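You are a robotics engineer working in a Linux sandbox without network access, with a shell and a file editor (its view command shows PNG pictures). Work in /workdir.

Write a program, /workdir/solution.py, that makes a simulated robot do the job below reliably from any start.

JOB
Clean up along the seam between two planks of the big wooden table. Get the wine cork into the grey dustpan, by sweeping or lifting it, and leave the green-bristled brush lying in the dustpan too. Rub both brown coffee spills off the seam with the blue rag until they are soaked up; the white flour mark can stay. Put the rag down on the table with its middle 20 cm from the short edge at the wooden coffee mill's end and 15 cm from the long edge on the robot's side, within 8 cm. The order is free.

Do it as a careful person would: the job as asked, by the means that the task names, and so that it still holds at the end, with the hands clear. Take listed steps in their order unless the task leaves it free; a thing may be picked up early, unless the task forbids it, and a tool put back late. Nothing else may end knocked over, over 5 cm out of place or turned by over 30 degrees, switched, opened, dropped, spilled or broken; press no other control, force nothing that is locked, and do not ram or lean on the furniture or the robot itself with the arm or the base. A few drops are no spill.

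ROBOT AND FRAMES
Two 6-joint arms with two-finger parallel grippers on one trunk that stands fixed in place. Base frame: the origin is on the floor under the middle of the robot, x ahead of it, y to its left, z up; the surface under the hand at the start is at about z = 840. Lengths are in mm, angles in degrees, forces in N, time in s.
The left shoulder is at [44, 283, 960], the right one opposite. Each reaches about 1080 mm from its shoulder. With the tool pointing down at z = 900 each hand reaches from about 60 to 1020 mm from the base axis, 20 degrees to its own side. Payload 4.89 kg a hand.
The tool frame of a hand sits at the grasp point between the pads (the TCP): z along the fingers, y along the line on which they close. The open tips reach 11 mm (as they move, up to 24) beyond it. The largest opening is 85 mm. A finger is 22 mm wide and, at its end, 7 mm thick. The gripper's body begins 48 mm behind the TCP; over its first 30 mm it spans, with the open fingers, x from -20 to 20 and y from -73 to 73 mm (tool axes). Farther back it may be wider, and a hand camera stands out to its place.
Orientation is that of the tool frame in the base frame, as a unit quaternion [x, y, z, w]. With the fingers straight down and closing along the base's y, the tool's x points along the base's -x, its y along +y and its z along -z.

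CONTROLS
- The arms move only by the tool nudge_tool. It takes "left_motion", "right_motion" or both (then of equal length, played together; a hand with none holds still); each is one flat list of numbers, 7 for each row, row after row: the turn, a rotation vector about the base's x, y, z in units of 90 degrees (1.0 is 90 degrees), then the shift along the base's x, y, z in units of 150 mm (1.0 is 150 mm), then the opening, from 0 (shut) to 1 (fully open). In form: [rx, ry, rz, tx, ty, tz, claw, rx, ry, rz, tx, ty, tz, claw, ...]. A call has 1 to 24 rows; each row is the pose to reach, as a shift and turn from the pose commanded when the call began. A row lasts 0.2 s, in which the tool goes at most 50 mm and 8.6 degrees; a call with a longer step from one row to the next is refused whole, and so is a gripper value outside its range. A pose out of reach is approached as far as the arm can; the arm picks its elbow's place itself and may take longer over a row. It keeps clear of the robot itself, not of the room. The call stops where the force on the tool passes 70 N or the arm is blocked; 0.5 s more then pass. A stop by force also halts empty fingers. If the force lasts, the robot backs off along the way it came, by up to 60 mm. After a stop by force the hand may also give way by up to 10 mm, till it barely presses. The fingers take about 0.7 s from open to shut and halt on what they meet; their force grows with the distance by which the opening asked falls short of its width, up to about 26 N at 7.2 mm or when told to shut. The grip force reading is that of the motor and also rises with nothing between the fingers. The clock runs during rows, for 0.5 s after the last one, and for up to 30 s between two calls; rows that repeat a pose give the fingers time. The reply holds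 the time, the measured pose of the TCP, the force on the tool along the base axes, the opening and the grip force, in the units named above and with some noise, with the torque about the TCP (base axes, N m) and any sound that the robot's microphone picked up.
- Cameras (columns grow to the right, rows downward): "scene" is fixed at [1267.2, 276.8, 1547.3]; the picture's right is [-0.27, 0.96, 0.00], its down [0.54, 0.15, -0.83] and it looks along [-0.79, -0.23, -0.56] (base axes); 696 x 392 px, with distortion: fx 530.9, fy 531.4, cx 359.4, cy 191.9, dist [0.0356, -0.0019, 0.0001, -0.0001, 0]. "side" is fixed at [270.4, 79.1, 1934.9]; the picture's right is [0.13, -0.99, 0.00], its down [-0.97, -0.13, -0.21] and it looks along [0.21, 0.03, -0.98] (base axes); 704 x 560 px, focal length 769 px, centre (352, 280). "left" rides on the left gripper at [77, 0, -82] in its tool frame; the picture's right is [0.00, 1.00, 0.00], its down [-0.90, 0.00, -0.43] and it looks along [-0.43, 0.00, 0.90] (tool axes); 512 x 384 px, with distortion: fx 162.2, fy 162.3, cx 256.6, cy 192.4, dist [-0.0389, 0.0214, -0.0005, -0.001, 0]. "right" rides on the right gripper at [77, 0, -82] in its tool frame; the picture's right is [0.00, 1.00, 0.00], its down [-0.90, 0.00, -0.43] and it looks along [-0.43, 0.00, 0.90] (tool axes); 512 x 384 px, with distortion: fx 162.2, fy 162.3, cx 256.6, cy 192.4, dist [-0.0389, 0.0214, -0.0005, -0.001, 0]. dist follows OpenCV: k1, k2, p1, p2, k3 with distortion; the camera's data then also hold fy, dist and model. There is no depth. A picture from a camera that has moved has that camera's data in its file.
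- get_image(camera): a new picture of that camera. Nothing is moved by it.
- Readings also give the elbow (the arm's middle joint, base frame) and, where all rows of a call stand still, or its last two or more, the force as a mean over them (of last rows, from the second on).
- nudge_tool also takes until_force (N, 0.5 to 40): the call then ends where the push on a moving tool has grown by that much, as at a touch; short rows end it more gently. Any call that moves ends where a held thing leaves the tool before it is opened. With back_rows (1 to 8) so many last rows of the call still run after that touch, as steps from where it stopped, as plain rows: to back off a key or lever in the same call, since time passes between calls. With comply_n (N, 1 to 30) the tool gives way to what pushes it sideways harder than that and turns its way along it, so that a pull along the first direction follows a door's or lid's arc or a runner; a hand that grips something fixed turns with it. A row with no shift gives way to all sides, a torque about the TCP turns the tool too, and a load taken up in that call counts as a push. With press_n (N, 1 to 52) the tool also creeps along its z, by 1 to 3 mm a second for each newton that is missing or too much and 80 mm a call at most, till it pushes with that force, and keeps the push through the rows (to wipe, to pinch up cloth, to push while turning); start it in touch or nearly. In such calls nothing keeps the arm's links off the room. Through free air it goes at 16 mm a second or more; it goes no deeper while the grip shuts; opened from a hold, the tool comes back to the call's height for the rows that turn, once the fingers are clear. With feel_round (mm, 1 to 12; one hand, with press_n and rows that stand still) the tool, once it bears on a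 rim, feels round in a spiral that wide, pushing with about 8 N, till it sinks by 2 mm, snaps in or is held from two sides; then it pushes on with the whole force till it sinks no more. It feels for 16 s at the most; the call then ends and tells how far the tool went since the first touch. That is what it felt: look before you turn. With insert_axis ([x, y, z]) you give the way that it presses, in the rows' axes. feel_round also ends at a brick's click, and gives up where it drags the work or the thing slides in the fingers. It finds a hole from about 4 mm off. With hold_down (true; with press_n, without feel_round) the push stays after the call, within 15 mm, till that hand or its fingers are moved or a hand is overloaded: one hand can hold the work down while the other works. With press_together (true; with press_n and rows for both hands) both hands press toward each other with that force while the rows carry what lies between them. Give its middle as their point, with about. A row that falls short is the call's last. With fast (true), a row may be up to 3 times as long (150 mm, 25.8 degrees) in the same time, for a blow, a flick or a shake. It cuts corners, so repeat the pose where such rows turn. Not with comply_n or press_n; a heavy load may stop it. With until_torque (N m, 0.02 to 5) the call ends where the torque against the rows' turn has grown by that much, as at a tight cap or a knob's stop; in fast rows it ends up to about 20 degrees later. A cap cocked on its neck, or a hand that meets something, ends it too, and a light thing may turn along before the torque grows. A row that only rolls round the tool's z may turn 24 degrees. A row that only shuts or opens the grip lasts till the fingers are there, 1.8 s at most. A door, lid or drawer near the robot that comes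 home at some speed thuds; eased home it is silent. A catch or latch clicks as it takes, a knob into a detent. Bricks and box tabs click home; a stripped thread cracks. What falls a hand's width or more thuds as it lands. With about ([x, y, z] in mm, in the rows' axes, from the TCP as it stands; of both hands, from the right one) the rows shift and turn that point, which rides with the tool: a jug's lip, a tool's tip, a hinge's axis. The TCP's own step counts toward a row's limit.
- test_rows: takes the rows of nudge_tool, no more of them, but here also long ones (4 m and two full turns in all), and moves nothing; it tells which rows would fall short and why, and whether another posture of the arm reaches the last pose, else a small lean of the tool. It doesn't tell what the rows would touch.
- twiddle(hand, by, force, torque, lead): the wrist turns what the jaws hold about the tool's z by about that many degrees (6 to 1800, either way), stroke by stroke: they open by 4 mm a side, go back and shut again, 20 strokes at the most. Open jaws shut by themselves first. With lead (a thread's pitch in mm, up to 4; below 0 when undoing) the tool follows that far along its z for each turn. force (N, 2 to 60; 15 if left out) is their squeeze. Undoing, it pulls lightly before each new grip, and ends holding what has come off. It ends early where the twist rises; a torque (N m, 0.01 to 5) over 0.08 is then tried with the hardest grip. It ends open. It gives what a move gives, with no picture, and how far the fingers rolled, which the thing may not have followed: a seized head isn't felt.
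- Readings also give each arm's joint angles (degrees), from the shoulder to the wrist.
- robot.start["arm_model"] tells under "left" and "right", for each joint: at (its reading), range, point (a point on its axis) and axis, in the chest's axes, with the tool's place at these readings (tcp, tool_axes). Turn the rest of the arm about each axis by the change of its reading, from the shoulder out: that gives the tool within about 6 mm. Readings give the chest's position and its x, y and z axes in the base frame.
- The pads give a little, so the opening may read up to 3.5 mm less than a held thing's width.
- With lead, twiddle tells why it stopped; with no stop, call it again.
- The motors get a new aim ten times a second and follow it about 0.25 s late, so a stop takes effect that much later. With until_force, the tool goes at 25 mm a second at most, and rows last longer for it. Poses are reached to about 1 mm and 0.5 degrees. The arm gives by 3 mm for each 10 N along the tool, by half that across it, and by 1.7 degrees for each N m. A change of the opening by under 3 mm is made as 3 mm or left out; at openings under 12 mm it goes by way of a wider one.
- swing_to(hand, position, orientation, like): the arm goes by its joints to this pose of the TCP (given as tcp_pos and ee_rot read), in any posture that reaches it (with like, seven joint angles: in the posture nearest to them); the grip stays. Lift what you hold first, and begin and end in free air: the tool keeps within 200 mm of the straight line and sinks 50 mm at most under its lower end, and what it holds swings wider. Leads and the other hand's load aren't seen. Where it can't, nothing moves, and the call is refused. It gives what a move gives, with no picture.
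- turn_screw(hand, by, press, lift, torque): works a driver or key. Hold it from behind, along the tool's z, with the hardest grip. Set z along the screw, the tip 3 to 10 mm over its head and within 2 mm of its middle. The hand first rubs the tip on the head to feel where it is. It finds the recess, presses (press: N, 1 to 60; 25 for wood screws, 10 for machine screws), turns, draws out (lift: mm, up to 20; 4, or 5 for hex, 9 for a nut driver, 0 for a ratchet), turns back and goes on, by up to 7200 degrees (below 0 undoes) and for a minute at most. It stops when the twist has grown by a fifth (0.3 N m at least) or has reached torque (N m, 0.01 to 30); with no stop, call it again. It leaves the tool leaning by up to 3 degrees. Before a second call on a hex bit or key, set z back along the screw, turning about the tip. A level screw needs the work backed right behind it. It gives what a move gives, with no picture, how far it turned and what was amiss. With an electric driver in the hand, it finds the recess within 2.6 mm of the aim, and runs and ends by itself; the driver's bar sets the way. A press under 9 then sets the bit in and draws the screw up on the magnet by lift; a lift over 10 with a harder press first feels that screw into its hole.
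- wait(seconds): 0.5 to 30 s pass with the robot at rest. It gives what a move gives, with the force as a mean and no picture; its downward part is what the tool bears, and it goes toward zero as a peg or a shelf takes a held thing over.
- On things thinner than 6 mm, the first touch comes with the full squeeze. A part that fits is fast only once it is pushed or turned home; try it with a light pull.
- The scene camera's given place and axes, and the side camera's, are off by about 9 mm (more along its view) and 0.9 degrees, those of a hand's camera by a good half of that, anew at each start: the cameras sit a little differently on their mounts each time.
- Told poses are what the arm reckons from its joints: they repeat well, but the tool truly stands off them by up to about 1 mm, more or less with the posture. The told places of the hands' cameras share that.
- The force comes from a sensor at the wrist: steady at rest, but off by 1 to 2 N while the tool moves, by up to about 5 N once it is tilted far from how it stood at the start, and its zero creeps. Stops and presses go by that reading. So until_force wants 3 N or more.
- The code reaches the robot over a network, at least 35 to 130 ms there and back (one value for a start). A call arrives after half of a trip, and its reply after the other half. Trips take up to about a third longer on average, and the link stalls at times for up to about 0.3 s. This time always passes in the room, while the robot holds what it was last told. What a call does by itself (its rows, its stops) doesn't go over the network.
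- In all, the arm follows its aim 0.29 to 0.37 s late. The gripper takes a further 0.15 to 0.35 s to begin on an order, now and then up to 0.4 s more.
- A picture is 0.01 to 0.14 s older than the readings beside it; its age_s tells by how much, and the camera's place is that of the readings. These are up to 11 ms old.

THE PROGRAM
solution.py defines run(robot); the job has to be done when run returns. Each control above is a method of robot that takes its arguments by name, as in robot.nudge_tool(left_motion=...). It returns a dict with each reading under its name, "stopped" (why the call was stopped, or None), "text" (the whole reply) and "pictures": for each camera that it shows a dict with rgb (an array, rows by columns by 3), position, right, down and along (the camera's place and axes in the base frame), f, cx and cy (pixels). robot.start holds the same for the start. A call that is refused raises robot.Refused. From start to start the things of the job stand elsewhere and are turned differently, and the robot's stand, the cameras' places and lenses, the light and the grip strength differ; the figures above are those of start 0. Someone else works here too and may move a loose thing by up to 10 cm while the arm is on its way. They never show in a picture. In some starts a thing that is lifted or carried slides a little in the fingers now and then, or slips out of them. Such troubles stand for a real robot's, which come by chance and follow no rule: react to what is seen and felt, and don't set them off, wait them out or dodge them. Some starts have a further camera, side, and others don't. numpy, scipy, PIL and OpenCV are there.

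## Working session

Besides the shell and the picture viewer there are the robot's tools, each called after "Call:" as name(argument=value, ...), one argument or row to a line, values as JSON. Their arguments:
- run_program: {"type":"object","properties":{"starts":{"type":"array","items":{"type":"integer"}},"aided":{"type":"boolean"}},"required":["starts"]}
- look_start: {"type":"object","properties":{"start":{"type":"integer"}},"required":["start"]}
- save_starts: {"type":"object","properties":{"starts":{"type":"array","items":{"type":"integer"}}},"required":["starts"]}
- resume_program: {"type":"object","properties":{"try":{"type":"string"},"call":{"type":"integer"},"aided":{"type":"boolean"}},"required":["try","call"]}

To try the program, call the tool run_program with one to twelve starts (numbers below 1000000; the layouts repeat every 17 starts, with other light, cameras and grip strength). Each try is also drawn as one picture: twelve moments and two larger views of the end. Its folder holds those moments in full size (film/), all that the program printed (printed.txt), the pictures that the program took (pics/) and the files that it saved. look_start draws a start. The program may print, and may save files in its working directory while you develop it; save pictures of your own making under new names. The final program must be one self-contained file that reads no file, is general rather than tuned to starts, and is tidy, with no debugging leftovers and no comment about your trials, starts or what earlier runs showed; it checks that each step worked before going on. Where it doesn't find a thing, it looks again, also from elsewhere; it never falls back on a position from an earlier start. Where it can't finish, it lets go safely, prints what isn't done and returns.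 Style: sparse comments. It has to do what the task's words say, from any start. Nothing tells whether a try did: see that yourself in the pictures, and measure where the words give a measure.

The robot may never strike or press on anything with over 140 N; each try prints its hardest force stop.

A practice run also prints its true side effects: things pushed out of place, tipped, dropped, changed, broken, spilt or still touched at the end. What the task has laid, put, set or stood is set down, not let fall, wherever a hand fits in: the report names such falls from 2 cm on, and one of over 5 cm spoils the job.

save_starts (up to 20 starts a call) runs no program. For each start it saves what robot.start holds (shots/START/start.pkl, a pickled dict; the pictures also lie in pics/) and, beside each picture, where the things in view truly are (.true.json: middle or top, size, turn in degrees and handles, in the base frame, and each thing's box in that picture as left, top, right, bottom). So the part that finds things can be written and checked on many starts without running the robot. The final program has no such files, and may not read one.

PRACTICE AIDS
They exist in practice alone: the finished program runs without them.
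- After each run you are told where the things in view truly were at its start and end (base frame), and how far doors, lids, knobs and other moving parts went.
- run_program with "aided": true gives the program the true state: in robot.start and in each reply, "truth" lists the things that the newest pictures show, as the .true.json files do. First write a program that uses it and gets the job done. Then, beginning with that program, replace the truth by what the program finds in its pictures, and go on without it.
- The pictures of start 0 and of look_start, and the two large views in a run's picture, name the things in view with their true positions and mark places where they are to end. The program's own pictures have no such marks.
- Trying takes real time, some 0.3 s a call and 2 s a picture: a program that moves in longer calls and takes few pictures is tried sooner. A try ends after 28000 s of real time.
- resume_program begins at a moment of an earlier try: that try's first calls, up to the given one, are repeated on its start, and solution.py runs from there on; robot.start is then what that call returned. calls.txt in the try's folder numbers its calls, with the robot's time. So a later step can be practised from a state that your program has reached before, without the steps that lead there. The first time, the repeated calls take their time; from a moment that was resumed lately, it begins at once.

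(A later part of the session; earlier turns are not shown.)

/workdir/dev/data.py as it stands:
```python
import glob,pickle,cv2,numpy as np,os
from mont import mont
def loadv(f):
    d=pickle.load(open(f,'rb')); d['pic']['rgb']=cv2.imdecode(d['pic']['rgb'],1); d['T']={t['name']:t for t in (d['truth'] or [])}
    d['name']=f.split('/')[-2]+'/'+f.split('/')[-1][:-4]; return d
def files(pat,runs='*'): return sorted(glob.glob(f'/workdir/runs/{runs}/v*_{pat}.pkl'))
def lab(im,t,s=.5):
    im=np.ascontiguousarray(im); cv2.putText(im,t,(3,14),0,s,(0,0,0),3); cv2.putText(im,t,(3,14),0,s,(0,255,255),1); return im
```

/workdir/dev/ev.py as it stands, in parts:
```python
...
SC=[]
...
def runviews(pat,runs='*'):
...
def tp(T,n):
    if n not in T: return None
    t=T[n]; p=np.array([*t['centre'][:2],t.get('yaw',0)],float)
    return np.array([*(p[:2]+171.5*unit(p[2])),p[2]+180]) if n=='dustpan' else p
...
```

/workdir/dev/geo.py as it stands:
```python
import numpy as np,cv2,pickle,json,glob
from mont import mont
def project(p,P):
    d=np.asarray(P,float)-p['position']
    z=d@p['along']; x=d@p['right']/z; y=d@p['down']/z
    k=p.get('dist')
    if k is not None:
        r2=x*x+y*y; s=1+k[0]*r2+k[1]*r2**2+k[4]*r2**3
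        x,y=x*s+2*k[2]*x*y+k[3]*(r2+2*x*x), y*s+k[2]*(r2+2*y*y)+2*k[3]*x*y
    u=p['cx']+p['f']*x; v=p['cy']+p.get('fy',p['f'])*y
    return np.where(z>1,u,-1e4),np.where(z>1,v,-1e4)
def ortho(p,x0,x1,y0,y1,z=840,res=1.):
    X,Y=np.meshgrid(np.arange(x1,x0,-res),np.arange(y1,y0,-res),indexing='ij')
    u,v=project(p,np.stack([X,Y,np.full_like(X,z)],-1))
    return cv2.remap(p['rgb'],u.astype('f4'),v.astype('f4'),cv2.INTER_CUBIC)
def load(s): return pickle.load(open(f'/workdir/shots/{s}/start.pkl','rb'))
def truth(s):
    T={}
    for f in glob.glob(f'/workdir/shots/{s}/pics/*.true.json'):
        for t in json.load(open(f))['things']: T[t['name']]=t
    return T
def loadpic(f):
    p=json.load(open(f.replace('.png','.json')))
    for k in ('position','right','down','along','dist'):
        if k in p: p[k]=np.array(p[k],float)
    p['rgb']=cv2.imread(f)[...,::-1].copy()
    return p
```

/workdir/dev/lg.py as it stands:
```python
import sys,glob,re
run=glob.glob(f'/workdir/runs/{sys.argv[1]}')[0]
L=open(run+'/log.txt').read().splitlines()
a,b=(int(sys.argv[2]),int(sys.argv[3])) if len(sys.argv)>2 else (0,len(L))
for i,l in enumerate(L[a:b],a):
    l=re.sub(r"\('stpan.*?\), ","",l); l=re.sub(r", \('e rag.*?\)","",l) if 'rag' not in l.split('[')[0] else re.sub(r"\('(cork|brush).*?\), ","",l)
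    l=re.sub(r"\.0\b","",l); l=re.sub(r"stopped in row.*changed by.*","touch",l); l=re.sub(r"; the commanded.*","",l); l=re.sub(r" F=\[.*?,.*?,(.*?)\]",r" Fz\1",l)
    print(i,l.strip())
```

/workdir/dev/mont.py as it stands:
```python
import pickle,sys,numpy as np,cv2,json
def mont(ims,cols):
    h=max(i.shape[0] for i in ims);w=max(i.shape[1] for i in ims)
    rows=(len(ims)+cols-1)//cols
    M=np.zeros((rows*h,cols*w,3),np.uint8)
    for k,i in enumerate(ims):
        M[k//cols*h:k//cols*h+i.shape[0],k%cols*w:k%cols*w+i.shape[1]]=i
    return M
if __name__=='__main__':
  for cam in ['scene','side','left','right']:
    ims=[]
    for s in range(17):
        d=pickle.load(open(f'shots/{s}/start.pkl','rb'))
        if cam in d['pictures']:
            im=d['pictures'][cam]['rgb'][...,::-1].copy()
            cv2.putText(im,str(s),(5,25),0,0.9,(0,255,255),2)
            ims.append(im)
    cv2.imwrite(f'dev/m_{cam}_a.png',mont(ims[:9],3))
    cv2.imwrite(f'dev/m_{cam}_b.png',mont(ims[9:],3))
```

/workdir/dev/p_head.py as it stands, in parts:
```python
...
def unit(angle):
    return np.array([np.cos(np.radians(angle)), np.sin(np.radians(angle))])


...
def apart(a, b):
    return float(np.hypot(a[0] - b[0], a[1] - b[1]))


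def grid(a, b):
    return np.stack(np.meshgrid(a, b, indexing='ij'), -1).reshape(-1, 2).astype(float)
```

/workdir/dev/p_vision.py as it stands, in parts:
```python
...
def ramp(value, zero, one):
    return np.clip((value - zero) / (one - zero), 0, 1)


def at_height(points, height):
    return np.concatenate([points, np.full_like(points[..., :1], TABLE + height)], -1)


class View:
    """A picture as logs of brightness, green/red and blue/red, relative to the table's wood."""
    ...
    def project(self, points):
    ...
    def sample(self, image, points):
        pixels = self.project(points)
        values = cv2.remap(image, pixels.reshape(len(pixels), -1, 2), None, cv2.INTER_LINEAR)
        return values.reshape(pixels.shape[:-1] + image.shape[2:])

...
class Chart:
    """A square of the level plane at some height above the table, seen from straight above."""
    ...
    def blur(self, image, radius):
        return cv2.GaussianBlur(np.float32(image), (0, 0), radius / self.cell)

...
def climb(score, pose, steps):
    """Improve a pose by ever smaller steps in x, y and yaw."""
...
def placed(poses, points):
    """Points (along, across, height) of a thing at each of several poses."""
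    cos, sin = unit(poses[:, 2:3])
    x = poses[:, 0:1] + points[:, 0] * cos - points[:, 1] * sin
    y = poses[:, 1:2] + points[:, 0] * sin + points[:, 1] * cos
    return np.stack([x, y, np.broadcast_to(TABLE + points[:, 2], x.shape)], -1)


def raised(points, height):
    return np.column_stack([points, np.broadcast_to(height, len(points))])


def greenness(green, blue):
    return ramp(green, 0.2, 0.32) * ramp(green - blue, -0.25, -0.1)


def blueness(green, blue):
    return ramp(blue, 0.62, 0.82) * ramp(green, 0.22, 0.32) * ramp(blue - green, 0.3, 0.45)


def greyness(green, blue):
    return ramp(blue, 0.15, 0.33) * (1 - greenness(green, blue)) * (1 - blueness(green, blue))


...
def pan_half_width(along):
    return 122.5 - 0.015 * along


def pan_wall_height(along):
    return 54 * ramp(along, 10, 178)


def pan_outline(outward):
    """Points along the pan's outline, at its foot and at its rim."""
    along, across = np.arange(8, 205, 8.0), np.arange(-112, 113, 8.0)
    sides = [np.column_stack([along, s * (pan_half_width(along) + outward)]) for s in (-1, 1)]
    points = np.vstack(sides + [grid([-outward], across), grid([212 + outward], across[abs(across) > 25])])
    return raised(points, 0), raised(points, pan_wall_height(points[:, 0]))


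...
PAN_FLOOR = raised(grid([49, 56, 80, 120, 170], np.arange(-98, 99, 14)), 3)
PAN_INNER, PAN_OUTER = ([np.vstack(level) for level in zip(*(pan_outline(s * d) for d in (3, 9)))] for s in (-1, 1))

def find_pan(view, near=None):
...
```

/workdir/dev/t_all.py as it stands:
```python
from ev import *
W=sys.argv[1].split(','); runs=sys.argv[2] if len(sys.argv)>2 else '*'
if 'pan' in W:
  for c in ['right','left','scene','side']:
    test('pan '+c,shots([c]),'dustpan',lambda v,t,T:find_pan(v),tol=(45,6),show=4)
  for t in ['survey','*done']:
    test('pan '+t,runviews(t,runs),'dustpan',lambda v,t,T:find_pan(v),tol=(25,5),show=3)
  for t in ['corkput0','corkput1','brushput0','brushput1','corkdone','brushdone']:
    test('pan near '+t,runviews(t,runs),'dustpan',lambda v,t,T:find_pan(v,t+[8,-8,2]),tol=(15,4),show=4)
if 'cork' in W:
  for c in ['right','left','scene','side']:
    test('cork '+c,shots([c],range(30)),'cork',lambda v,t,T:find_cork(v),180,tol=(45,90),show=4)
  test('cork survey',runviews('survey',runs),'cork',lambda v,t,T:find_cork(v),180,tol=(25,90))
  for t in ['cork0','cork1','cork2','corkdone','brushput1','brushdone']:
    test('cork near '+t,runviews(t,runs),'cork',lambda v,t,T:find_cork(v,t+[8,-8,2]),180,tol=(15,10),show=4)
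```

View /workdir/dev/o.png

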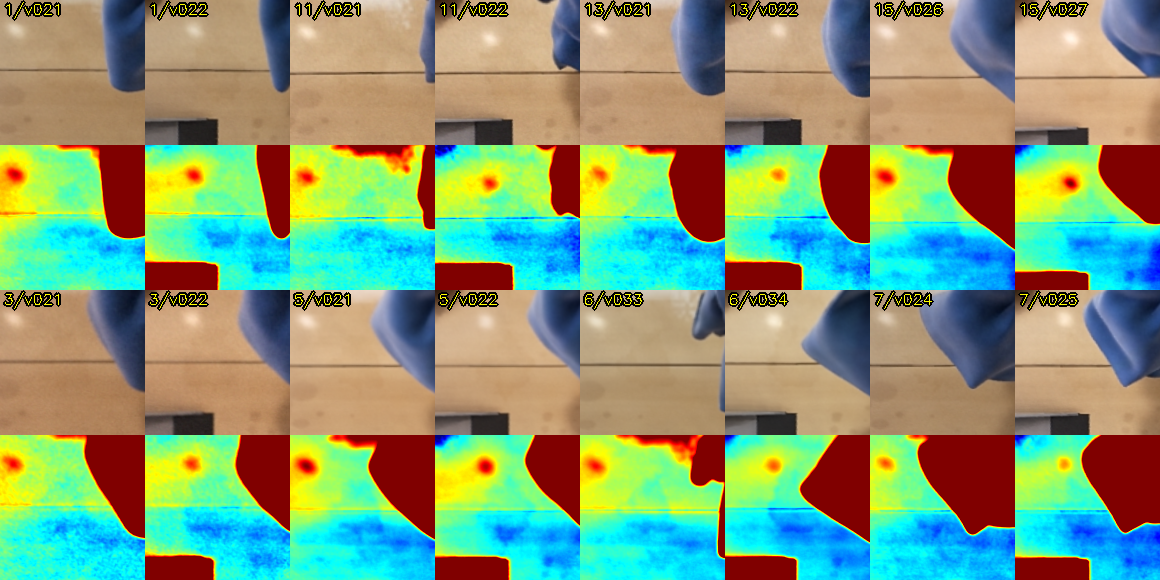

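```bash
cd /workdir/dev; cat ../runs/003_start0/printed.txt | cut -c1-200 | tail -40; cat > c10.py <<'E'
from t2 import *
from geo import loadpic
A=[];B=[]
cm=lambda a,k: cv2.applyColorMap(np.uint8(np.clip(a*k+128,0,255)),cv2.COLORMAP_JET)[::-1,::-1]
def one(v,pic,c,name):
    chart=Chart(v,c,80,1.1)
    tone=chart.blue-.25*chart.light
    ok=chart.free&(abs(tone)<.2)
    g=np.nan_to_num(np.nanmedian(np.where(ok,tone,np.nan),axis=1,keepdims=True))
    A.append(lab(v.sample(pic['rgb'],at_height(chart.xy,0))[::-1,::-1,::-1],name)); B.append(cm(chart.blur(tone-g,2),1000))
for i,f in enumerate(sorted(glob.glob('/workdir/runs/003_start0/pics/*.png'))):
    pic=loadpic(f); v=View(pic)
    one(v,pic,[680,-85] if i<4 else [680,140],f[-13:-10])
for nm,v,T,d in list(runviews('residue','005*'))[:8]:
    one(v,d['pic'],np.array(d['readings']['right_tcp_pos'][:2])-[40,-95],nm[9:-8])
cv2.imwrite('o.png',mont(A[:8]+B[:8]+A[8:16]+B[8:16],8))
E
python c10.py 2>/dev/null
```

```text
t=67.3 right pos=[680.6, -84.8, 890.8] yaw=-0 F=[-0.3, 0.4, 1.1] w=3.1 g=10.9 stop=None {}
t=69.5 right pos=[680.1, -84.8, 868.8] yaw=-0 F=[-0.2, 0.2, 2.5] w=3.1 g=10.3 stop=stopped in row 8 (right hand): the force on the tool changed by as much as was asked; the commanded pose now lies on 
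t=72.7 right pos=[680.6, -86.9, 867.6] yaw=-0 F=[-0.6, -4.6, 10.5] w=3.1 g=10.7 stop=None {'press_n': 10}
t=74.2 right pos=[678.8, -83.4, 1014.8] yaw=-0 F=[-0.2, 0.5, -0.4] w=3.1 g=10.0 stop=None {}
t=75.5 right pos=[740.9, -174.9, 1020.6] yaw=0 F=[0.1, 0.6, 0.0] w=3.1 g=10.3 stop=None {}
t=77.8 right pos=[679.8, -84.8, 1019.5] yaw=-0 F=[-0.1, 0.5, -0.3] w=3.1 g=10.5 stop=None {}
t=79.3 right pos=[680.8, -85.5, 889.6] yaw=-0 F=[-0.4, 0.4, 0.0] w=3.1 g=10.7 stop=None {}
t=81.4 right pos=[679.9, -85.0, 868.9] yaw=-0 F=[-0.8, 0.1, 1.6] w=3.1 g=10.2 stop=stopped in row 8 (right hand): the force on the tool changed by as much as was asked; the commanded pose now lies on 
t=84.5 right pos=[680.1, -85.9, 865.9] yaw=-0 F=[-2.0, -1.7, 8.9] w=3.1 g=10.4 stop=None {'press_n': 10}
t=86.1 right pos=[679.3, -84.6, 1016.5] yaw=-0 F=[-0.2, 0.3, -0.8] w=3.1 g=10.2 stop=None {}
t=88.3 right pos=[740.6, -173.9, 1020.5] yaw=0 F=[-0.2, 0.8, -0.7] w=3.1 g=10.6 stop=None {}
t=90.6 right pos=[679.3, -86.0, 1019.3] yaw=-0 F=[-0.2, 0.0, -0.2] w=3.1 g=10.1 stop=None {}
t=92.1 right pos=[680.7, -84.7, 890.1] yaw=-0 F=[0.1, 0.3, -0.3] w=3.1 g=11.0 stop=None {}
t=94.3 right pos=[680.5, -84.6, 869.2] yaw=-0 F=[-0.6, 0.5, 1.8] w=3.1 g=11.0 stop=stopped in row 8 (right hand): the force on the tool changed by as much as was asked; the commanded pose now lies on 
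t=97.5 right pos=[680.1, -86.2, 867.4] yaw=-0 F=[-3.0, -3.3, 10.3] w=3.1 g=10.4 stop=None {'press_n': 10}
t=99.0 right pos=[679.7, -84.2, 1015.1] yaw=0 F=[-0.4, 0.8, -0.8] w=3.1 g=10.7 stop=None {}
t=101.2 right pos=[740.1, -173.9, 1019.8] yaw=-0 F=[0.3, 0.9, -0.8] w=3.1 g=11.0 stop=None {}
t=104.5 right pos=[680.9, 139.0, 1020.8] yaw=-0 F=[-0.5, 0.7, -0.5] w=3.1 g=10.2 stop=None {}
t=106.9 right pos=[678.9, 140.4, 889.8] yaw=-0 F=[0.2, 0.0, 0.5] w=3.1 g=10.3 stop=None {}
t=109.0 right pos=[679.7, 140.4, 869.4] yaw=-0 F=[-1.0, 0.0, 2.3] w=3.1 g=10.4 stop=stopped in row 8 (right hand): the force on the tool changed by as much as was asked; the commanded pose now lies on
t=110.6 right pos=[680.0, 139.8, 1018.9] yaw=0 F=[-0.4, 0.7, -0.4] w=3.1 g=10.5 stop=None {}
t=111.9 right pos=[740.5, 49.8, 1020.3] yaw=-0 F=[-0.2, 0.8, -0.4] w=3.1 g=10.4 stop=None {}
t=113.2 right pos=[679.6, 140.2, 1020.0] yaw=-0 F=[0.1, 0.4, 0.1] w=3.1 g=9.9 stop=None {}
t=114.8 right pos=[679.9, 139.9, 890.2] yaw=0 F=[-0.3, 0.4, 0.2] w=3.1 g=9.9 stop=None {}
t=116.9 right pos=[679.8, 140.2, 869.8] yaw=0 F=[0.0, 0.4, 2.0] w=3.1 g=10.7 stop=stopped in row 8 (right hand): the force on the tool changed by as much as was asked; the commanded pose now lies on t
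t=120.1 right pos=[681.0, 138.1, 867.7] yaw=0 F=[-0.2, -4.0, 10.1] w=3.1 g=11.1 stop=None {'press_n': 10}
t=121.6 right pos=[679.2, 141.9, 1014.1] yaw=0 F=[-0.6, 0.6, -0.5] w=3.1 g=10.7 stop=None {}
t=122.9 right pos=[739.9, 50.2, 1020.4] yaw=0 F=[0.1, 0.7, -0.3] w=3.1 g=10.4 stop=None {}
t=124.5 right pos=[679.5, 139.9, 1019.8] yaw=-0 F=[0.3, 0.4, -0.9] w=3.1 g=10.8 stop=None {}
t=126.0 right pos=[680.5, 139.6, 890.0] yaw=0 F=[-0.6, 0.6, 0.8] w=3.1 g=11.0 stop=None {}
t=128.2 right pos=[680.3, 140.1, 869.9] yaw=0 F=[-0.4, 0.3, 1.6] w=3.1 g=11.2 stop=stopped in row 8 (right hand): the force on the tool changed by as much as was asked; the commanded pose now lies on 
t=131.3 right pos=[680.6, 140.0, 867.7] yaw=0 F=[-2.3, -2.2, 8.6] w=3.1 g=10.5 stop=None {'press_n': 10}
t=132.8 right pos=[679.2, 140.2, 1014.3] yaw=0 F=[-0.3, 0.9, -0.7] w=3.1 g=10.4 stop=None {}
t=134.1 right pos=[740.7, 49.7, 1020.2] yaw=0 F=[0.1, 0.7, -0.3] w=3.1 g=10.8 stop=None {}
t=135.5 right pos=[679.8, 140.6, 1020.0] yaw=-0 F=[0.2, 0.4, -0.5] w=3.1 g=10.8 stop=None {}
t=137.0 right pos=[679.8, 139.7, 890.3] yaw=0 F=[-0.3, 1.3, 0.4] w=3.1 g=10.4 stop=None {}
t=139.3 right pos=[679.8, 140.2, 869.8] yaw=0 F=[-0.5, 1.0, 1.7] w=3.1 g=11.1 stop=stopped in row 8 (right hand): the force on the tool changed by as much as was asked; the commanded pose now lies on 
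t=142.4 right pos=[679.9, 139.4, 867.8] yaw=0 F=[-2.8, -3.5, 11.0] w=3.1 g=10.0 stop=None {'press_n': 10}
t=143.9 right pos=[680.1, 140.8, 1013.8] yaw=0 F=[0.6, 0.7, -0.7] w=3.1 g=10.6 stop=None {}
t=145.2 right pos=[740.2, 49.1, 1020.6] yaw=0 F=[-0.3, 0.7, -0.4] w=3.1 g=10.2 stop=None {}
```

View /workdir/dev/o.png

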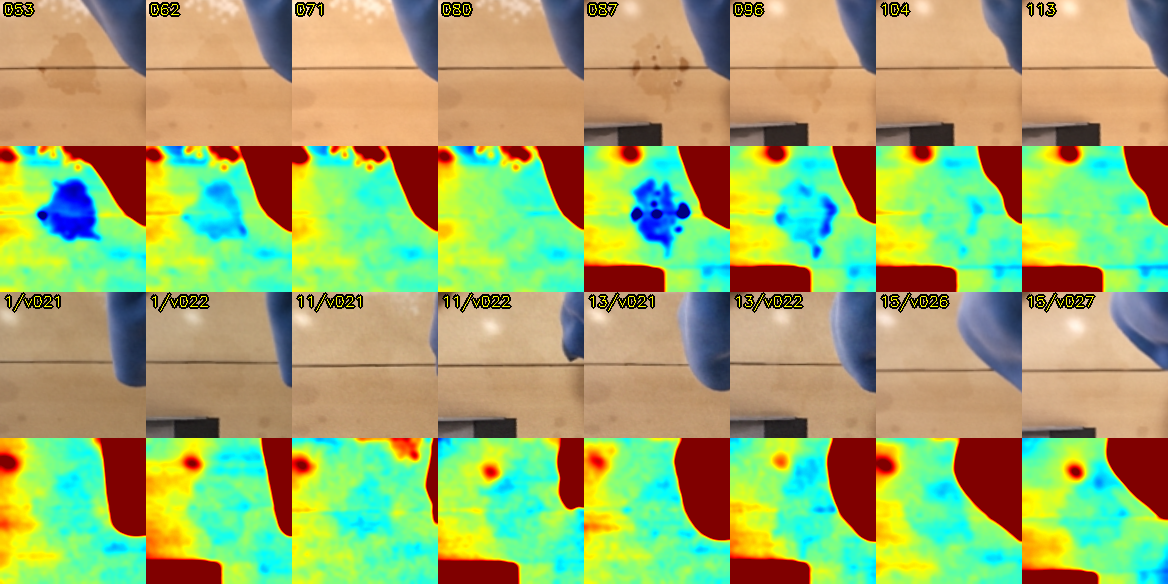

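```bash
cd /workdir/dev; python -c "
from geo import *
d=load(0); print(d['arm_model']['left']['range'], d['arm_model']['right']['range']); print([k for k in d])
"; python lg.py 005_start6 0 75 | cut -c1-150
cat > c11.py <<'E'
from ev import *
rng=np.random.default_rng(0)
for tag in ['cork0','brush0','corkput0','corkput1','brushput0','brushput1','corkdone','brushdone']:
    res={'ok':0,'none':0,'wrong':[]}; g={'ok':0,'none':0,'wrong':[]}
    for nm,v,T,d in runviews(tag):
        t=tp(T,'dustpan')
        if t is None: continue
        for k in range(5):
            r,near=(res,t+[*(unit(rng.uniform(0,360))*rng.uniform(40,100)),rng.uniform(-20,20)]) if k else (g,None)
            p=find_pan(v,near)
            if p is None: r['none']+=1
            elif apart(p,t)<22: r['ok']+=1
            else: r['wrong'].append(round(apart(p,t)))
    print(tag,res,'global',g)
E
python c11.py
```

```text
[[-170.0, 170.0], [-95.0, 112.0], [0.0, 0.0], [2.0, 164.0], [-66.0, 273.0], [-170.0, 170.0], [-175.0, 175.0]] [[-170.0, 170.0], [-95.0, 112.0], [0.0, 0.0], [2.0, 164.0], [-66.0, 273.0], [-170.0, 170.0], [-175.0, 175.0]]
['stopped', 'text', 'time', 'left_tcp_pos', 'left_ee_rot', 'left_wrist_force', 'left_ft_torque', 'left_grip_width', 'left_grasp_force', 'left_joint angles', 'left_elbow', 'right_tcp_pos', 'right_ee_rot', 'right_wrist_force', 'right_ft_torque', 'right_grip_width', 'right_grasp_force', 'right_joint angles', 'right_elbow', 'chest position', 'chest axes', 'pictures', 'arm_model']
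0 t=3 r [469.8, -580.3, 1180.3] yaw=0 Fz -0.3 w=85.3 g=0
1 t=5.6 l [620, 39.7, 1180.1] yaw=0 Fz -0.2 w=85.3 g=0
2 look 1 survey [('cork', [582, 7, 850], 48, 0), ('brush', [554, -146, 846], 104, 0)]
3 t=8.5 l [582.3, 7.7, 980.2] yaw=48 Fz 0.5 w=55.2 g=0
4 look 2 cork0 [('cork', [582, 7, 850], 48, 0), ('brush', [554, -146, 846], 104, 0)]
5 t=10.2 l [581.4, 6.8, 901.9] yaw=48 Fz 0.3 w=55.2 g=0.1
6 look 3 cork1 [('cork', [582, 7, 850], 48, 0), ('brush', [554, -146, 846], 104, 0)]
7 t=11.3 l [582.3, 7.4, 873.8] yaw=48 Fz 0.2 w=55.2 g=0
8 t=13.4 l [582.3, 7, 859.5] yaw=48 Fz 1.3 w=55.2 g=0 {'until_force': 4} touch
9 look 4 cork2 [('cork', [582, 7, 850], 48, 0), ('brush', [554, -146, 846], 104, 0)]
10 ground 839.154020134743
11 t=14.5 l [582.1, 6.9, 865.8] yaw=48 Fz -0.7 w=55.2 g=0
12 t=16.5 l [582.1, 6.9, 865.9] yaw=48 Fz -0.6 w=20.9 g=29.7
13 t=18.2 l [582.1, 7.1, 897.4] yaw=48 Fz 0.1 w=20.9 g=29.6
14 look 5 corkheld [('cork', [582, 7, 882], 48, 0), ('brush', [554, -146, 846], 104, 0)]
15 spot [165.  48.   0.] 90
16 t=20.9 l [451.8, 116.2, 897.7] yaw=90 Fz -0.1 w=20.9 g=29.4
17 look 6 corkput0 [('cork', [452, 116, 882], 90, 0), ('brush', [554, -146, 846], 104, 0)]
18 t=24.1 l [452.1, 352.2, 897.5] yaw=90 Fz 0.2 w=20.9 g=29.5
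19 look 7 corkput1 [('cork', [452, 352, 882], 90, 0), ('brush', [554, -146, 846], 104, 0)]
20 t=27.3 l [452.7, 351.9, 869.4] yaw=90 Fz 0.7 w=20.9 g=29.2 {'until_force': 4} touch
21 t=28.9 l [452.6, 351.8, 869.3] yaw=90 Fz 0.7 w=37.9 g=0.1
22 t=30.8 l [452.4, 351.8, 1000] yaw=90 Fz 0.1 w=37.9 g=0.1
23 look 8 corkdone [('cork', [453, 352, 854], 90, 0), ('brush', [554, -146, 846], 104, 0)]
24 t=36.1 l [531.8, -41.5, 984.7] yaw=-41 Fz -0.7 w=54.7 g=0.1
25 t=38.5 l [554.2, -145.2, 979.7] yaw=-76 Fz 0.1 w=54.7 g=0
26 look 9 brush0 [('cork', [453, 352, 854], 90, 0), ('brush', [554, -146, 846], 104, 0)]
27 t=40.2 l [554.4, -146.3, 902.4] yaw=-76 Fz 0.5 w=54.7 g=0
28 look 10 brush1 [('cork', [453, 352, 854], 90, 0), ('brush', [554, -146, 846], 104, 0)]
29 t=41.3 l [553.9, -146.5, 873.4] yaw=-76 Fz -0.2 w=54.7 g=0.1
30 t=43.4 l [553.9, -145.8, 859.6] yaw=-76 Fz 0.6 w=54.7 g=0.1 {'until_force': 4} touch
31 look 11 brush2 [('cork', [453, 352, 854], 90, 0), ('brush', [554, -146, 846], 104, 0)]
32 ground 839.1471985550627
33 t=44.5 l [553.7, -146, 865.6] yaw=-76 Fz -0.4 w=54.7 g=0
34 t=46.3 l [553.8, -146.1, 865.7] yaw=-76 Fz -0.3 w=20.4 g=29.7
35 t=48.1 l [553.9, -146.2, 897.7] yaw=-76 Fz -0.3 w=20.4 g=30
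36 look 12 brushheld [('cork', [453, 352, 854], 90, 0), ('brush', [554, -146, 878], 104, 1)]
37 spot [110.   0. -55.] -145
38 t=51.4 l [501.7, 108.2, 897.9] yaw=-143 Fz -0.7 w=0 g=24.3  stopped in row 13 (left hand): the held thing left the tool
39 t=53.4 l [501.8, 108.2, 898] yaw=-143 Fz -0.3 w=54.7 g=0.1
40 t=55.3 l [501.6, 108.3, 1039.7] yaw=-143 Fz 0.1 w=54.7 g=0.1
41 t=60.5 l [612, 45.1, 1170.5] yaw=-10 Fz -0.8 w=54.7 g=0.1
42 t=62.4 l [620.2, 39.5, 1179.8] yaw=-0 Fz -0.3 w=54.7 g=0.1
43 look 13 survey [('cork', [453, 352, 854], 90, 0), ('brush', [521, 54, 846], 56, 0)]
44 t=67.7 l [520.9, 54.1, 980.2] yaw=-124 Fz 0.1 w=54.7 g=0
45 look 14 brush0 [('cork', [453, 352, 854], 90, 0), ('brush', [521, 54, 846], 56, 0)]
46 t=69.3 l [520.6, 54, 902.2] yaw=-124 Fz 0.7 w=54.7 g=0
47 look 15 brush1 [('cork', [453, 352, 854], 90, 0), ('brush', [565, -5, 846], 57, 0)]
48 t=71 l [520.8, 53.7, 980] yaw=-124 Fz -0.9 w=54.7 g=0.1
49 t=72.6 l [565, -5.1, 980.1] yaw=-123 Fz -0.6 w=54.7 g=0
50 look 16 brush0 [('cork', [453, 352, 854], 90, 0), ('brush', [567, -7, 846], 56, 0)]
51 t=74.3 l [567, -6.4, 901.8] yaw=-124 Fz 0.1 w=54.7 g=0.1
52 look 17 brush1 [('cork', [453, 352, 854], 90, 0), ('brush', [567, -7, 846], 56, 0)]
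53 t=75.4 l [567.1, -7.2, 873.7] yaw=-124 Fz 1.1 w=54.7 g=0
54 t=77.6 l [567.3, -7.3, 860] yaw=-124 Fz 1.8 w=54.7 g=0.2 {'until_force': 4} touch
55 look 18 brush2 [('cork', [453, 352, 854], 90, 0), ('brush', [567, -7, 846], 56, 0)]
56 ground 839.5471985550627
57 t=78.7 l [567.1, -7.3, 865.9] yaw=-124 Fz 0 w=54.7 g=0.1
58 t=80.5 l [567, -7.3, 865.8] yaw=-124 Fz -0.1 w=20.4 g=29.2
59 t=82.3 l [567.2, -7.3, 897.5] yaw=-124 Fz -1.1 w=20.4 g=29.5
60 look 19 brushheld [('cork', [453, 352, 854], 90, 0), ('brush', [567, -7, 877], 57, 0)]
61 spot [110.   0. -55.] -145
62 t=84.4 l [516.4, 86.6, 897.6] yaw=-140 Fz 0.3 w=0 g=24.5  stopped in row 6 (left hand): the held thing left the tool
63 t=86.4 l [516.5, 86.5, 897.6] yaw=-140 Fz 0.5 w=54.7 g=0.1
64 t=88.4 l [516.3, 86.7, 1040.1] yaw=-140 Fz -0.7 w=54.7 g=0.1
65 t=93.6 l [612.7, 42.8, 1170.4] yaw=-10 Fz -0.6 w=54.7 g=0
66 t=95.2 l [620.5, 40.3, 1180.2] yaw=0 Fz 0.4 w=54.7 g=0
67 look 20 survey [('cork', [453, 352, 854], 90, 0), ('brush', [551, 31, 846], 51, 0)]
68 t=100.4 l [551, 30.6, 979.8] yaw=-129 Fz 0.3 w=54.7 g=0.2
69 look 21 brush0 [('cork', [453, 352, 854], 90, 0), ('brush', [551, 31, 846], 51, 0)]
70 t=102.2 l [550.5, 31.5, 902.2] yaw=-129 Fz 0.5 w=54.7 g=0.1
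71 look 22 brush1 [('cork', [453, 352, 854], 90, 0), ('brush', [551, 31, 846], 51, 0)]
72 t=103.4 l [551.4, 30.8, 874.3] yaw=-129 Fz 0.1 w=54.7 g=0
73 t=105.4 l [551.4, 30.7, 859.7] yaw=-129 Fz 0.3 w=54.7 g=0.5 {'until_force': 4} touch
74 look 23 brush2 [('cork', [453, 352, 854], 90, 0), ('brush', [551, 31, 846], 51, 0)]
cork0 {'ok': 8, 'none': 32, 'wrong': [39, 29, 55, 27]} global {'ok': 2, 'none': 9, 'wrong': []}
brush0 {'ok': 3, 'none': 54, 'wrong': [44, 43, 26, 76, 46, 32, 22, 43, 40, 51, 58]} global {'ok': 0, 'none': 17, 'wrong': []}
corkput0 {'ok': 3, 'none': 34, 'wrong': [25, 32, 44, 65, 27, 27, 36]} global {'ok': 0, 'none': 11, 'wrong': []}
corkput1 {'ok': 0, 'none': 44, 'wrong': []} global {'ok': 0, 'none': 11, 'wrong': []}
brushput0 {'ok': 6, 'none': 23, 'wrong': [26, 49, 23, 53, 38, 53, 23, 84, 82, 69, 84, 69, 72, 27, 55]} global {'ok': 0, 'none': 11, 'wrong': []}
brushput1 {'ok': 4, 'none': 35, 'wrong': [73, 36, 34, 69, 78]} global {'ok': 4, 'none': 6, 'wrong': [252]}
corkdone {'ok': 5, 'none': 38, 'wrong': [40]} global {'ok': 5, 'none': 6, 'wrong': []}
brushdone {'ok': 11, 'none': 33, 'wrong': []} global {'ok': 11, 'none': 0, 'wrong': []}
```

```bash
cd /workdir/dev; cat > c11.py <<'E'
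from ev import *
rng=np.random.default_rng(0)
for tag in ['cork0','brush0','corkput0','corkput1','brushput0','brushput1','corkdone','brushdone']:
    A=[];B=[]
    for nm,v,T,d in runviews(tag):
        t=tp(T,'dustpan')
        if t is None: continue
        for k in range(6):
            near=t+([*(unit(rng.uniform(0,360))*rng.uniform(50,100)),rng.uniform(-15,15)] if k>1 else [*(unit(rng.uniform(0,360))*rng.uniform(5,15)),rng.uniform(-2,2)])
            SC.clear(); p=find_pan(v,near)
            (B if k>1 else A).append([*SC[-1][1:],-1 if p is None else apart(p,t)])
    A=np.array(A);B=np.array(B); A1=A[A[:,0]>.1]
    print(tag,'true: share',np.round(np.percentile(A[:,0],[0,50,100]),2),'agree',np.round(np.percentile(A1[:,1],[0,10,50]),2),'err',round(A[:,2].max()),'| moved: share',np.round(np.percentile(B[:,0],[0,50,100]),2),'agree',np.round(np.percentile(B[:,1],[10,50,75,90]),2))
E
python c11.py
```

```text
cork0 true: share [0.13 0.47 0.7 ] agree [0.7  0.9  0.97] err 17 | moved: share [0.   0.36 0.8 ] agree [-0.29  0.31  0.57  0.73]
brush0 true: share [0.   0.01 0.57] agree [0.94 0.97 0.99] err 14 | moved: share [0.   0.04 0.76] agree [-0.18  0.    0.49  0.82]
corkput0 true: share [0.01 0.56 0.57] agree [0.86 0.91 0.99] err 9 | moved: share [0.   0.19 0.72] agree [-0.35  0.22  0.55  0.81]
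corkput1 true: share [0.25 0.31 0.64] agree [0.49 0.57 0.75] err 14 | moved: share [0.01 0.3  0.75] agree [0.02 0.23 0.34 0.48]
brushput0 true: share [0.33 0.54 0.57] agree [0.82 0.89 0.96] err 12 | moved: share [0.   0.38 0.58] agree [-0.27  0.05  0.78  0.83]
brushput1 true: share [0.46 0.49 0.66] agree [0.49 0.7  0.85] err 17 | moved: share [0.24 0.48 0.67] agree [-0.23  0.09  0.46  0.67]
corkdone true: share [0.55 0.57 0.99] agree [0.71 0.73 0.83] err 11 | moved: share [0.48 0.69 1.  ] agree [-0.01  0.27  0.41  0.49]
brushdone true: share [0.8  0.84 0.92] agree [0.64 0.68 0.87] err 15 | moved: share [0.53 0.84 0.96] agree [-0.15  0.36  0.53  0.8 ]
```

```bash
cd /workdir/dev; cat > c12.py <<'E'
from ev import *
ims=[]
for tag in ['corkput1','brushput1','brushdone']:
  rows=[]
  for nm,view,T,d in runviews(tag):
    t=tp(T,'dustpan'); SC.clear(); p=find_pan(view,t+[5,5,1]); rows.append((SC[-1][2],nm,view,d,t if p is None else p))
  rows.sort(key=lambda r:r[0])
  for a,nm,view,d,p in rows[:2]:
    light, green, blue = np.moveaxis(view.colour, -1, 0)
    grey = greyness(green, blue); grey = np.maximum(grey, ramp(light, -1.0, -1.4) * ramp(blue, -0.1, 0.1))
    sure = view.free * ramp(light, 0.4, 0.15) * (1 - np.maximum(greenness(green, blue), blueness(green, blue)))
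    dark = ramp(light, -0.55, -0.85)
    body, lip, floor = (np.float32((2 * e - 1) * sure) for e in (grey, grey * dark, grey * (1 - dark)))
    im=d['pic']['rgb'][...,::-1].copy()
    for e,P,sg in [(body,PAN_INNER[0],1),(body,PAN_INNER[1],1),(lip,PAN_LIP,1),(floor,PAN_FLOOR,1)]:
        pts=placed(p[None],P)[0]; val=view.sample(e,pts)*sg
        for (u,v),x in zip(view.project(pts),val):
            if abs(x)>.3: cv2.circle(im,(int(u),int(v)),1,(0,255,0) if x>0 else (0,0,255),-1)
    ims.append(lab(im,f'{nm} {a:.2f}'))
cv2.imwrite('o.png',mont(ims,3))
E
python c12.py
```

```text
(no output)
```

View /workdir/dev/o.png

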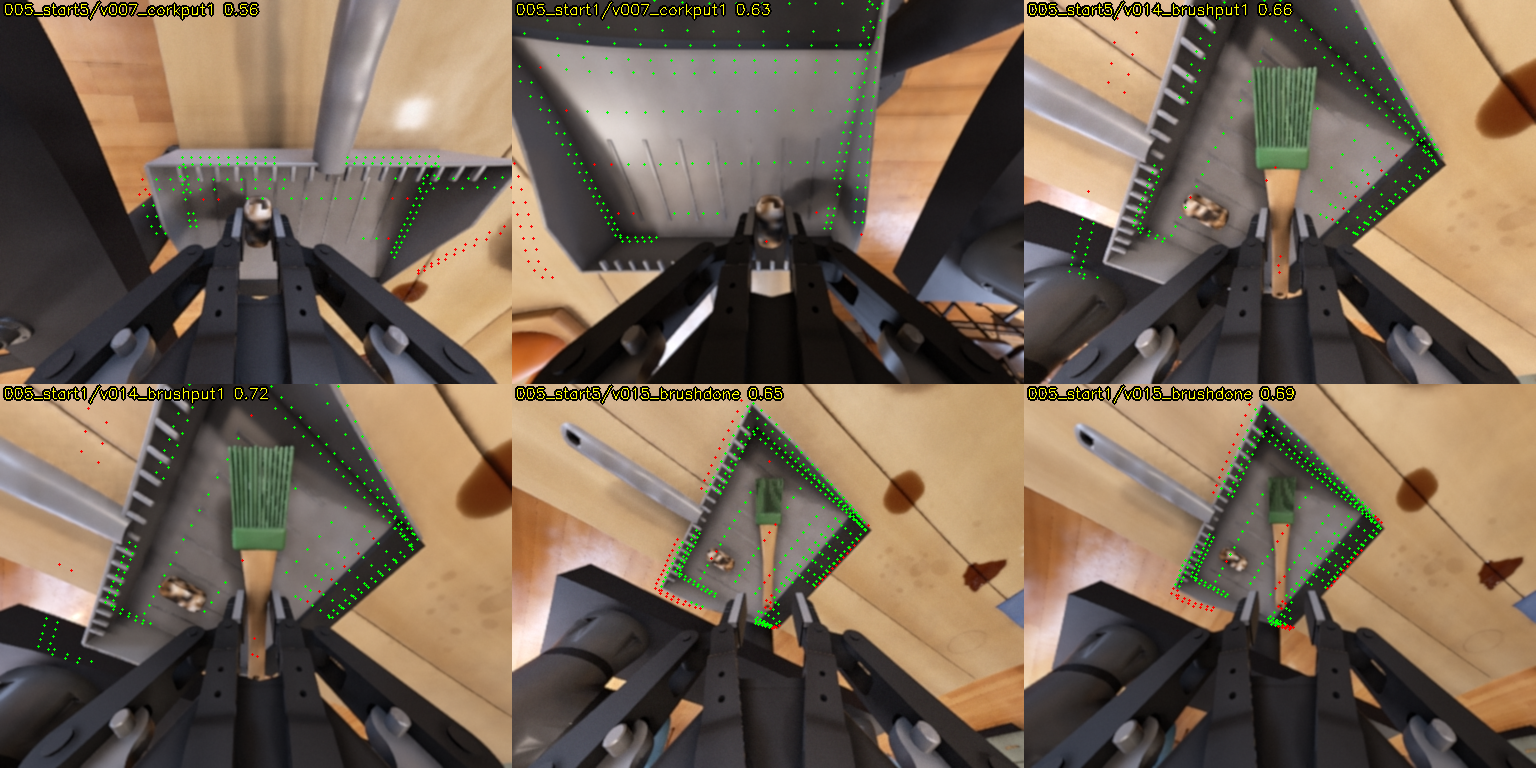

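```bash
cd /workdir/dev; cat > c13.py <<'E'
from ev import *
from scipy.optimize import minimize
D=[]
for tag in ['corkput1','brushput1','brushdone','corkdone','brushput0']:
  for nm,view,T,d in runviews(tag):
    light, green, blue = np.moveaxis(view.colour, -1, 0)
    grey = greyness(green, blue); grey = np.maximum(grey, ramp(light, -1.0, -1.4) * ramp(blue, -0.1, 0.1))
    sure = view.free * ramp(light, 0.4, 0.15) * (1 - np.maximum(greenness(green, blue), blueness(green, blue)))
    D.append((view,np.float32((2*grey-1)*sure),tp(T,'dustpan')))
def outline(o,P):
    w0,w1,back,h,a0,a1,front=P
    along, across = np.linspace(8,back-7,25), np.arange(-104, 105, 8.0)
    sides = [np.column_stack([along, s * (w0+(w1-w0)*along/back + o)]) for s in (-1, 1)]
    pts = np.vstack(sides + [grid([front-o], across), grid([back + o], across[abs(across) > 25])])
    return raised(pts,0),raised(pts,h*ramp(pts[:,0],a0,a1))
def score(P):
    I,O=([np.vstack(l) for l in zip(*(outline(s*d,P) for d in (2,5)))] for s in (-1,1))
    tot=0
    for view,body,t in D:
        def f(poses):
            inner = np.minimum(*(view.sample(body, placed(poses, p)) for p in I)); outer = np.minimum(*(view.sample(body, placed(poses, p)) for p in O))
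            return (inner-outer).mean(1)-(((poses-t)/[60,60,20])**2).sum(1)
        tot+=climb(f,t,(3,3,1))[0]
    return tot/len(D)
P=np.array([122.5,119.3,212,54,10,178,0.]); b=score(P); print(b)
for st in (4,2,1):
  imp=True
  while imp:
    imp=False
    for i,k in enumerate([.5,1,1,1,4,4]):
        for sg in (1,-1):
            Q=P.copy();Q[i]+=sg*st*k; s=score(Q)
            if s>b+1e-3: P,b,imp=Q,s,True;break
  print(P,b,flush=True)
E
time python c13.py
```

```text
0.7341029358018527
[122.5 119.3 208.   54.   10.  178.    0. ] 0.7588196310455149
[121.5 117.3 208.   52.   10.  170.    0. ] 0.7718258146155964
[121.5 118.3 208.   52.   10.  170.    0. ] 0.7797231185544623
real	0m40.823s
user	0m40.683s
sys	0m0.290s
```

```bash
cd /workdir/dev; sed -i 's/return 122.5 - 0.015 \* along/return 121.5 - 0.015 * along/; s/return 54 \* ramp(along, 10, 178)/return 52 * ramp(along, 10, 170)/; s/grid(\[212 + outward\]/grid([208 + outward]/; s/np.arange(8, 205, 8.0), np.arange(-112, 113, 8.0)/np.arange(8, 195, 8.0), np.arange(-104, 105, 8.0)/; s/for d in (3, 9))/for d in (3, 9, 16))/' p_vision.py; python c11.py; python t_all.py pan | grep -v "^   "
```

```text
cork0 true: share [0.13 0.46 0.67] agree [0.91 0.94 0.99] err 11 | moved: share [0.   0.38 0.78] agree [-0.23  0.42  0.53  0.69]
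brush0 true: share [0.   0.02 0.55] agree [0.94 0.98 0.99] err 14 | moved: share [0.   0.04 0.75] agree [-0.2   0.    0.68  0.89]
corkput0 true: share [0.05 0.52 0.53] agree [0.93 0.93 0.98] err 7 | moved: share [0.   0.24 0.68] agree [-0.33  0.12  0.53  0.85]
corkput1 true: share [0.2  0.32 0.61] agree [0.33 0.57 0.81] err 12 | moved: share [0.   0.31 0.71] agree [0.02 0.25 0.36 0.55]
brushput0 true: share [0.33 0.5  0.52] agree [0.83 0.88 0.95] err 12 | moved: share [0.01 0.36 0.54] agree [-0.23  0.01  0.75  0.82]
brushput1 true: share [0.47 0.48 0.65] agree [0.71 0.75 0.88] err 14 | moved: share [0.25 0.48 0.64] agree [-0.15  0.16  0.47  0.76]
corkdone true: share [0.57 0.6  0.96] agree [0.77 0.78 0.81] err 12 | moved: share [0.49 0.65 0.99] agree [0.03 0.3  0.64 0.82]
brushdone true: share [0.79 0.81 0.87] agree [0.79 0.83 0.87] err 16 | moved: share [0.52 0.82 0.93] agree [-0.1   0.33  0.83  0.88]
pan right ok 50 bad 7 0.29s err [8.4 0.4] [24.8  1.5] score [0.63 0.81] [1.   0.99]
pan left ok 57 bad 0 0.28s err [6.1 0.4] [13.   1.5] score [0.66 0.82] [1.05 0.99]
pan scene ok 57 bad 0 0.27s err [16.5  0.4] [35.   2.2] score [0.86 0.7 ] [1.07 1.  ]
pan side ok 49 bad 8 0.27s err [7.  0.4] [27.2  1.1] score [0.75 0.72] [1.08 1.  ]
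pan survey ok 33 bad 0 0.29s err [5.6 0.4] [17.6  1.1] score [0.7 0.8] [1.01 1.  ]
pan *done ok 21 bad 9 0.27s err [7.5 0.4] [15.8  1.1] score [0.6  0.79] [0.95 0.93]
pan near corkput0 ok 6 bad 5 0.03s err [2.6 0.5] [7.2 0.8] score [0.52 0.93] [0.53 1.  ]
pan near corkput1 ok 10 bad 1 0.03s err [9.9 0.5] [11.9  0.8] score [0.28 0.63] [0.44 0.99]
pan near brushput0 ok 11 bad 0 0.03s err [4.5 0.2] [11.7  1.2] score [0.33 0.87] [0.52 0.99]
pan near brushput1 ok 11 bad 0 0.03s err [5.5 0.8] [14.9  1.2] score [0.48 0.71] [0.65 0.91]
pan near corkdone ok 11 bad 0 0.03s err [9.5 0.2] [12.  1.] score [0.57 0.78] [0.95 0.9 ]
pan near brushdone ok 10 bad 1 0.03s err [6.5 0.5] [11.5  0.8] score [0.79 0.79] [0.87 0.91]
```

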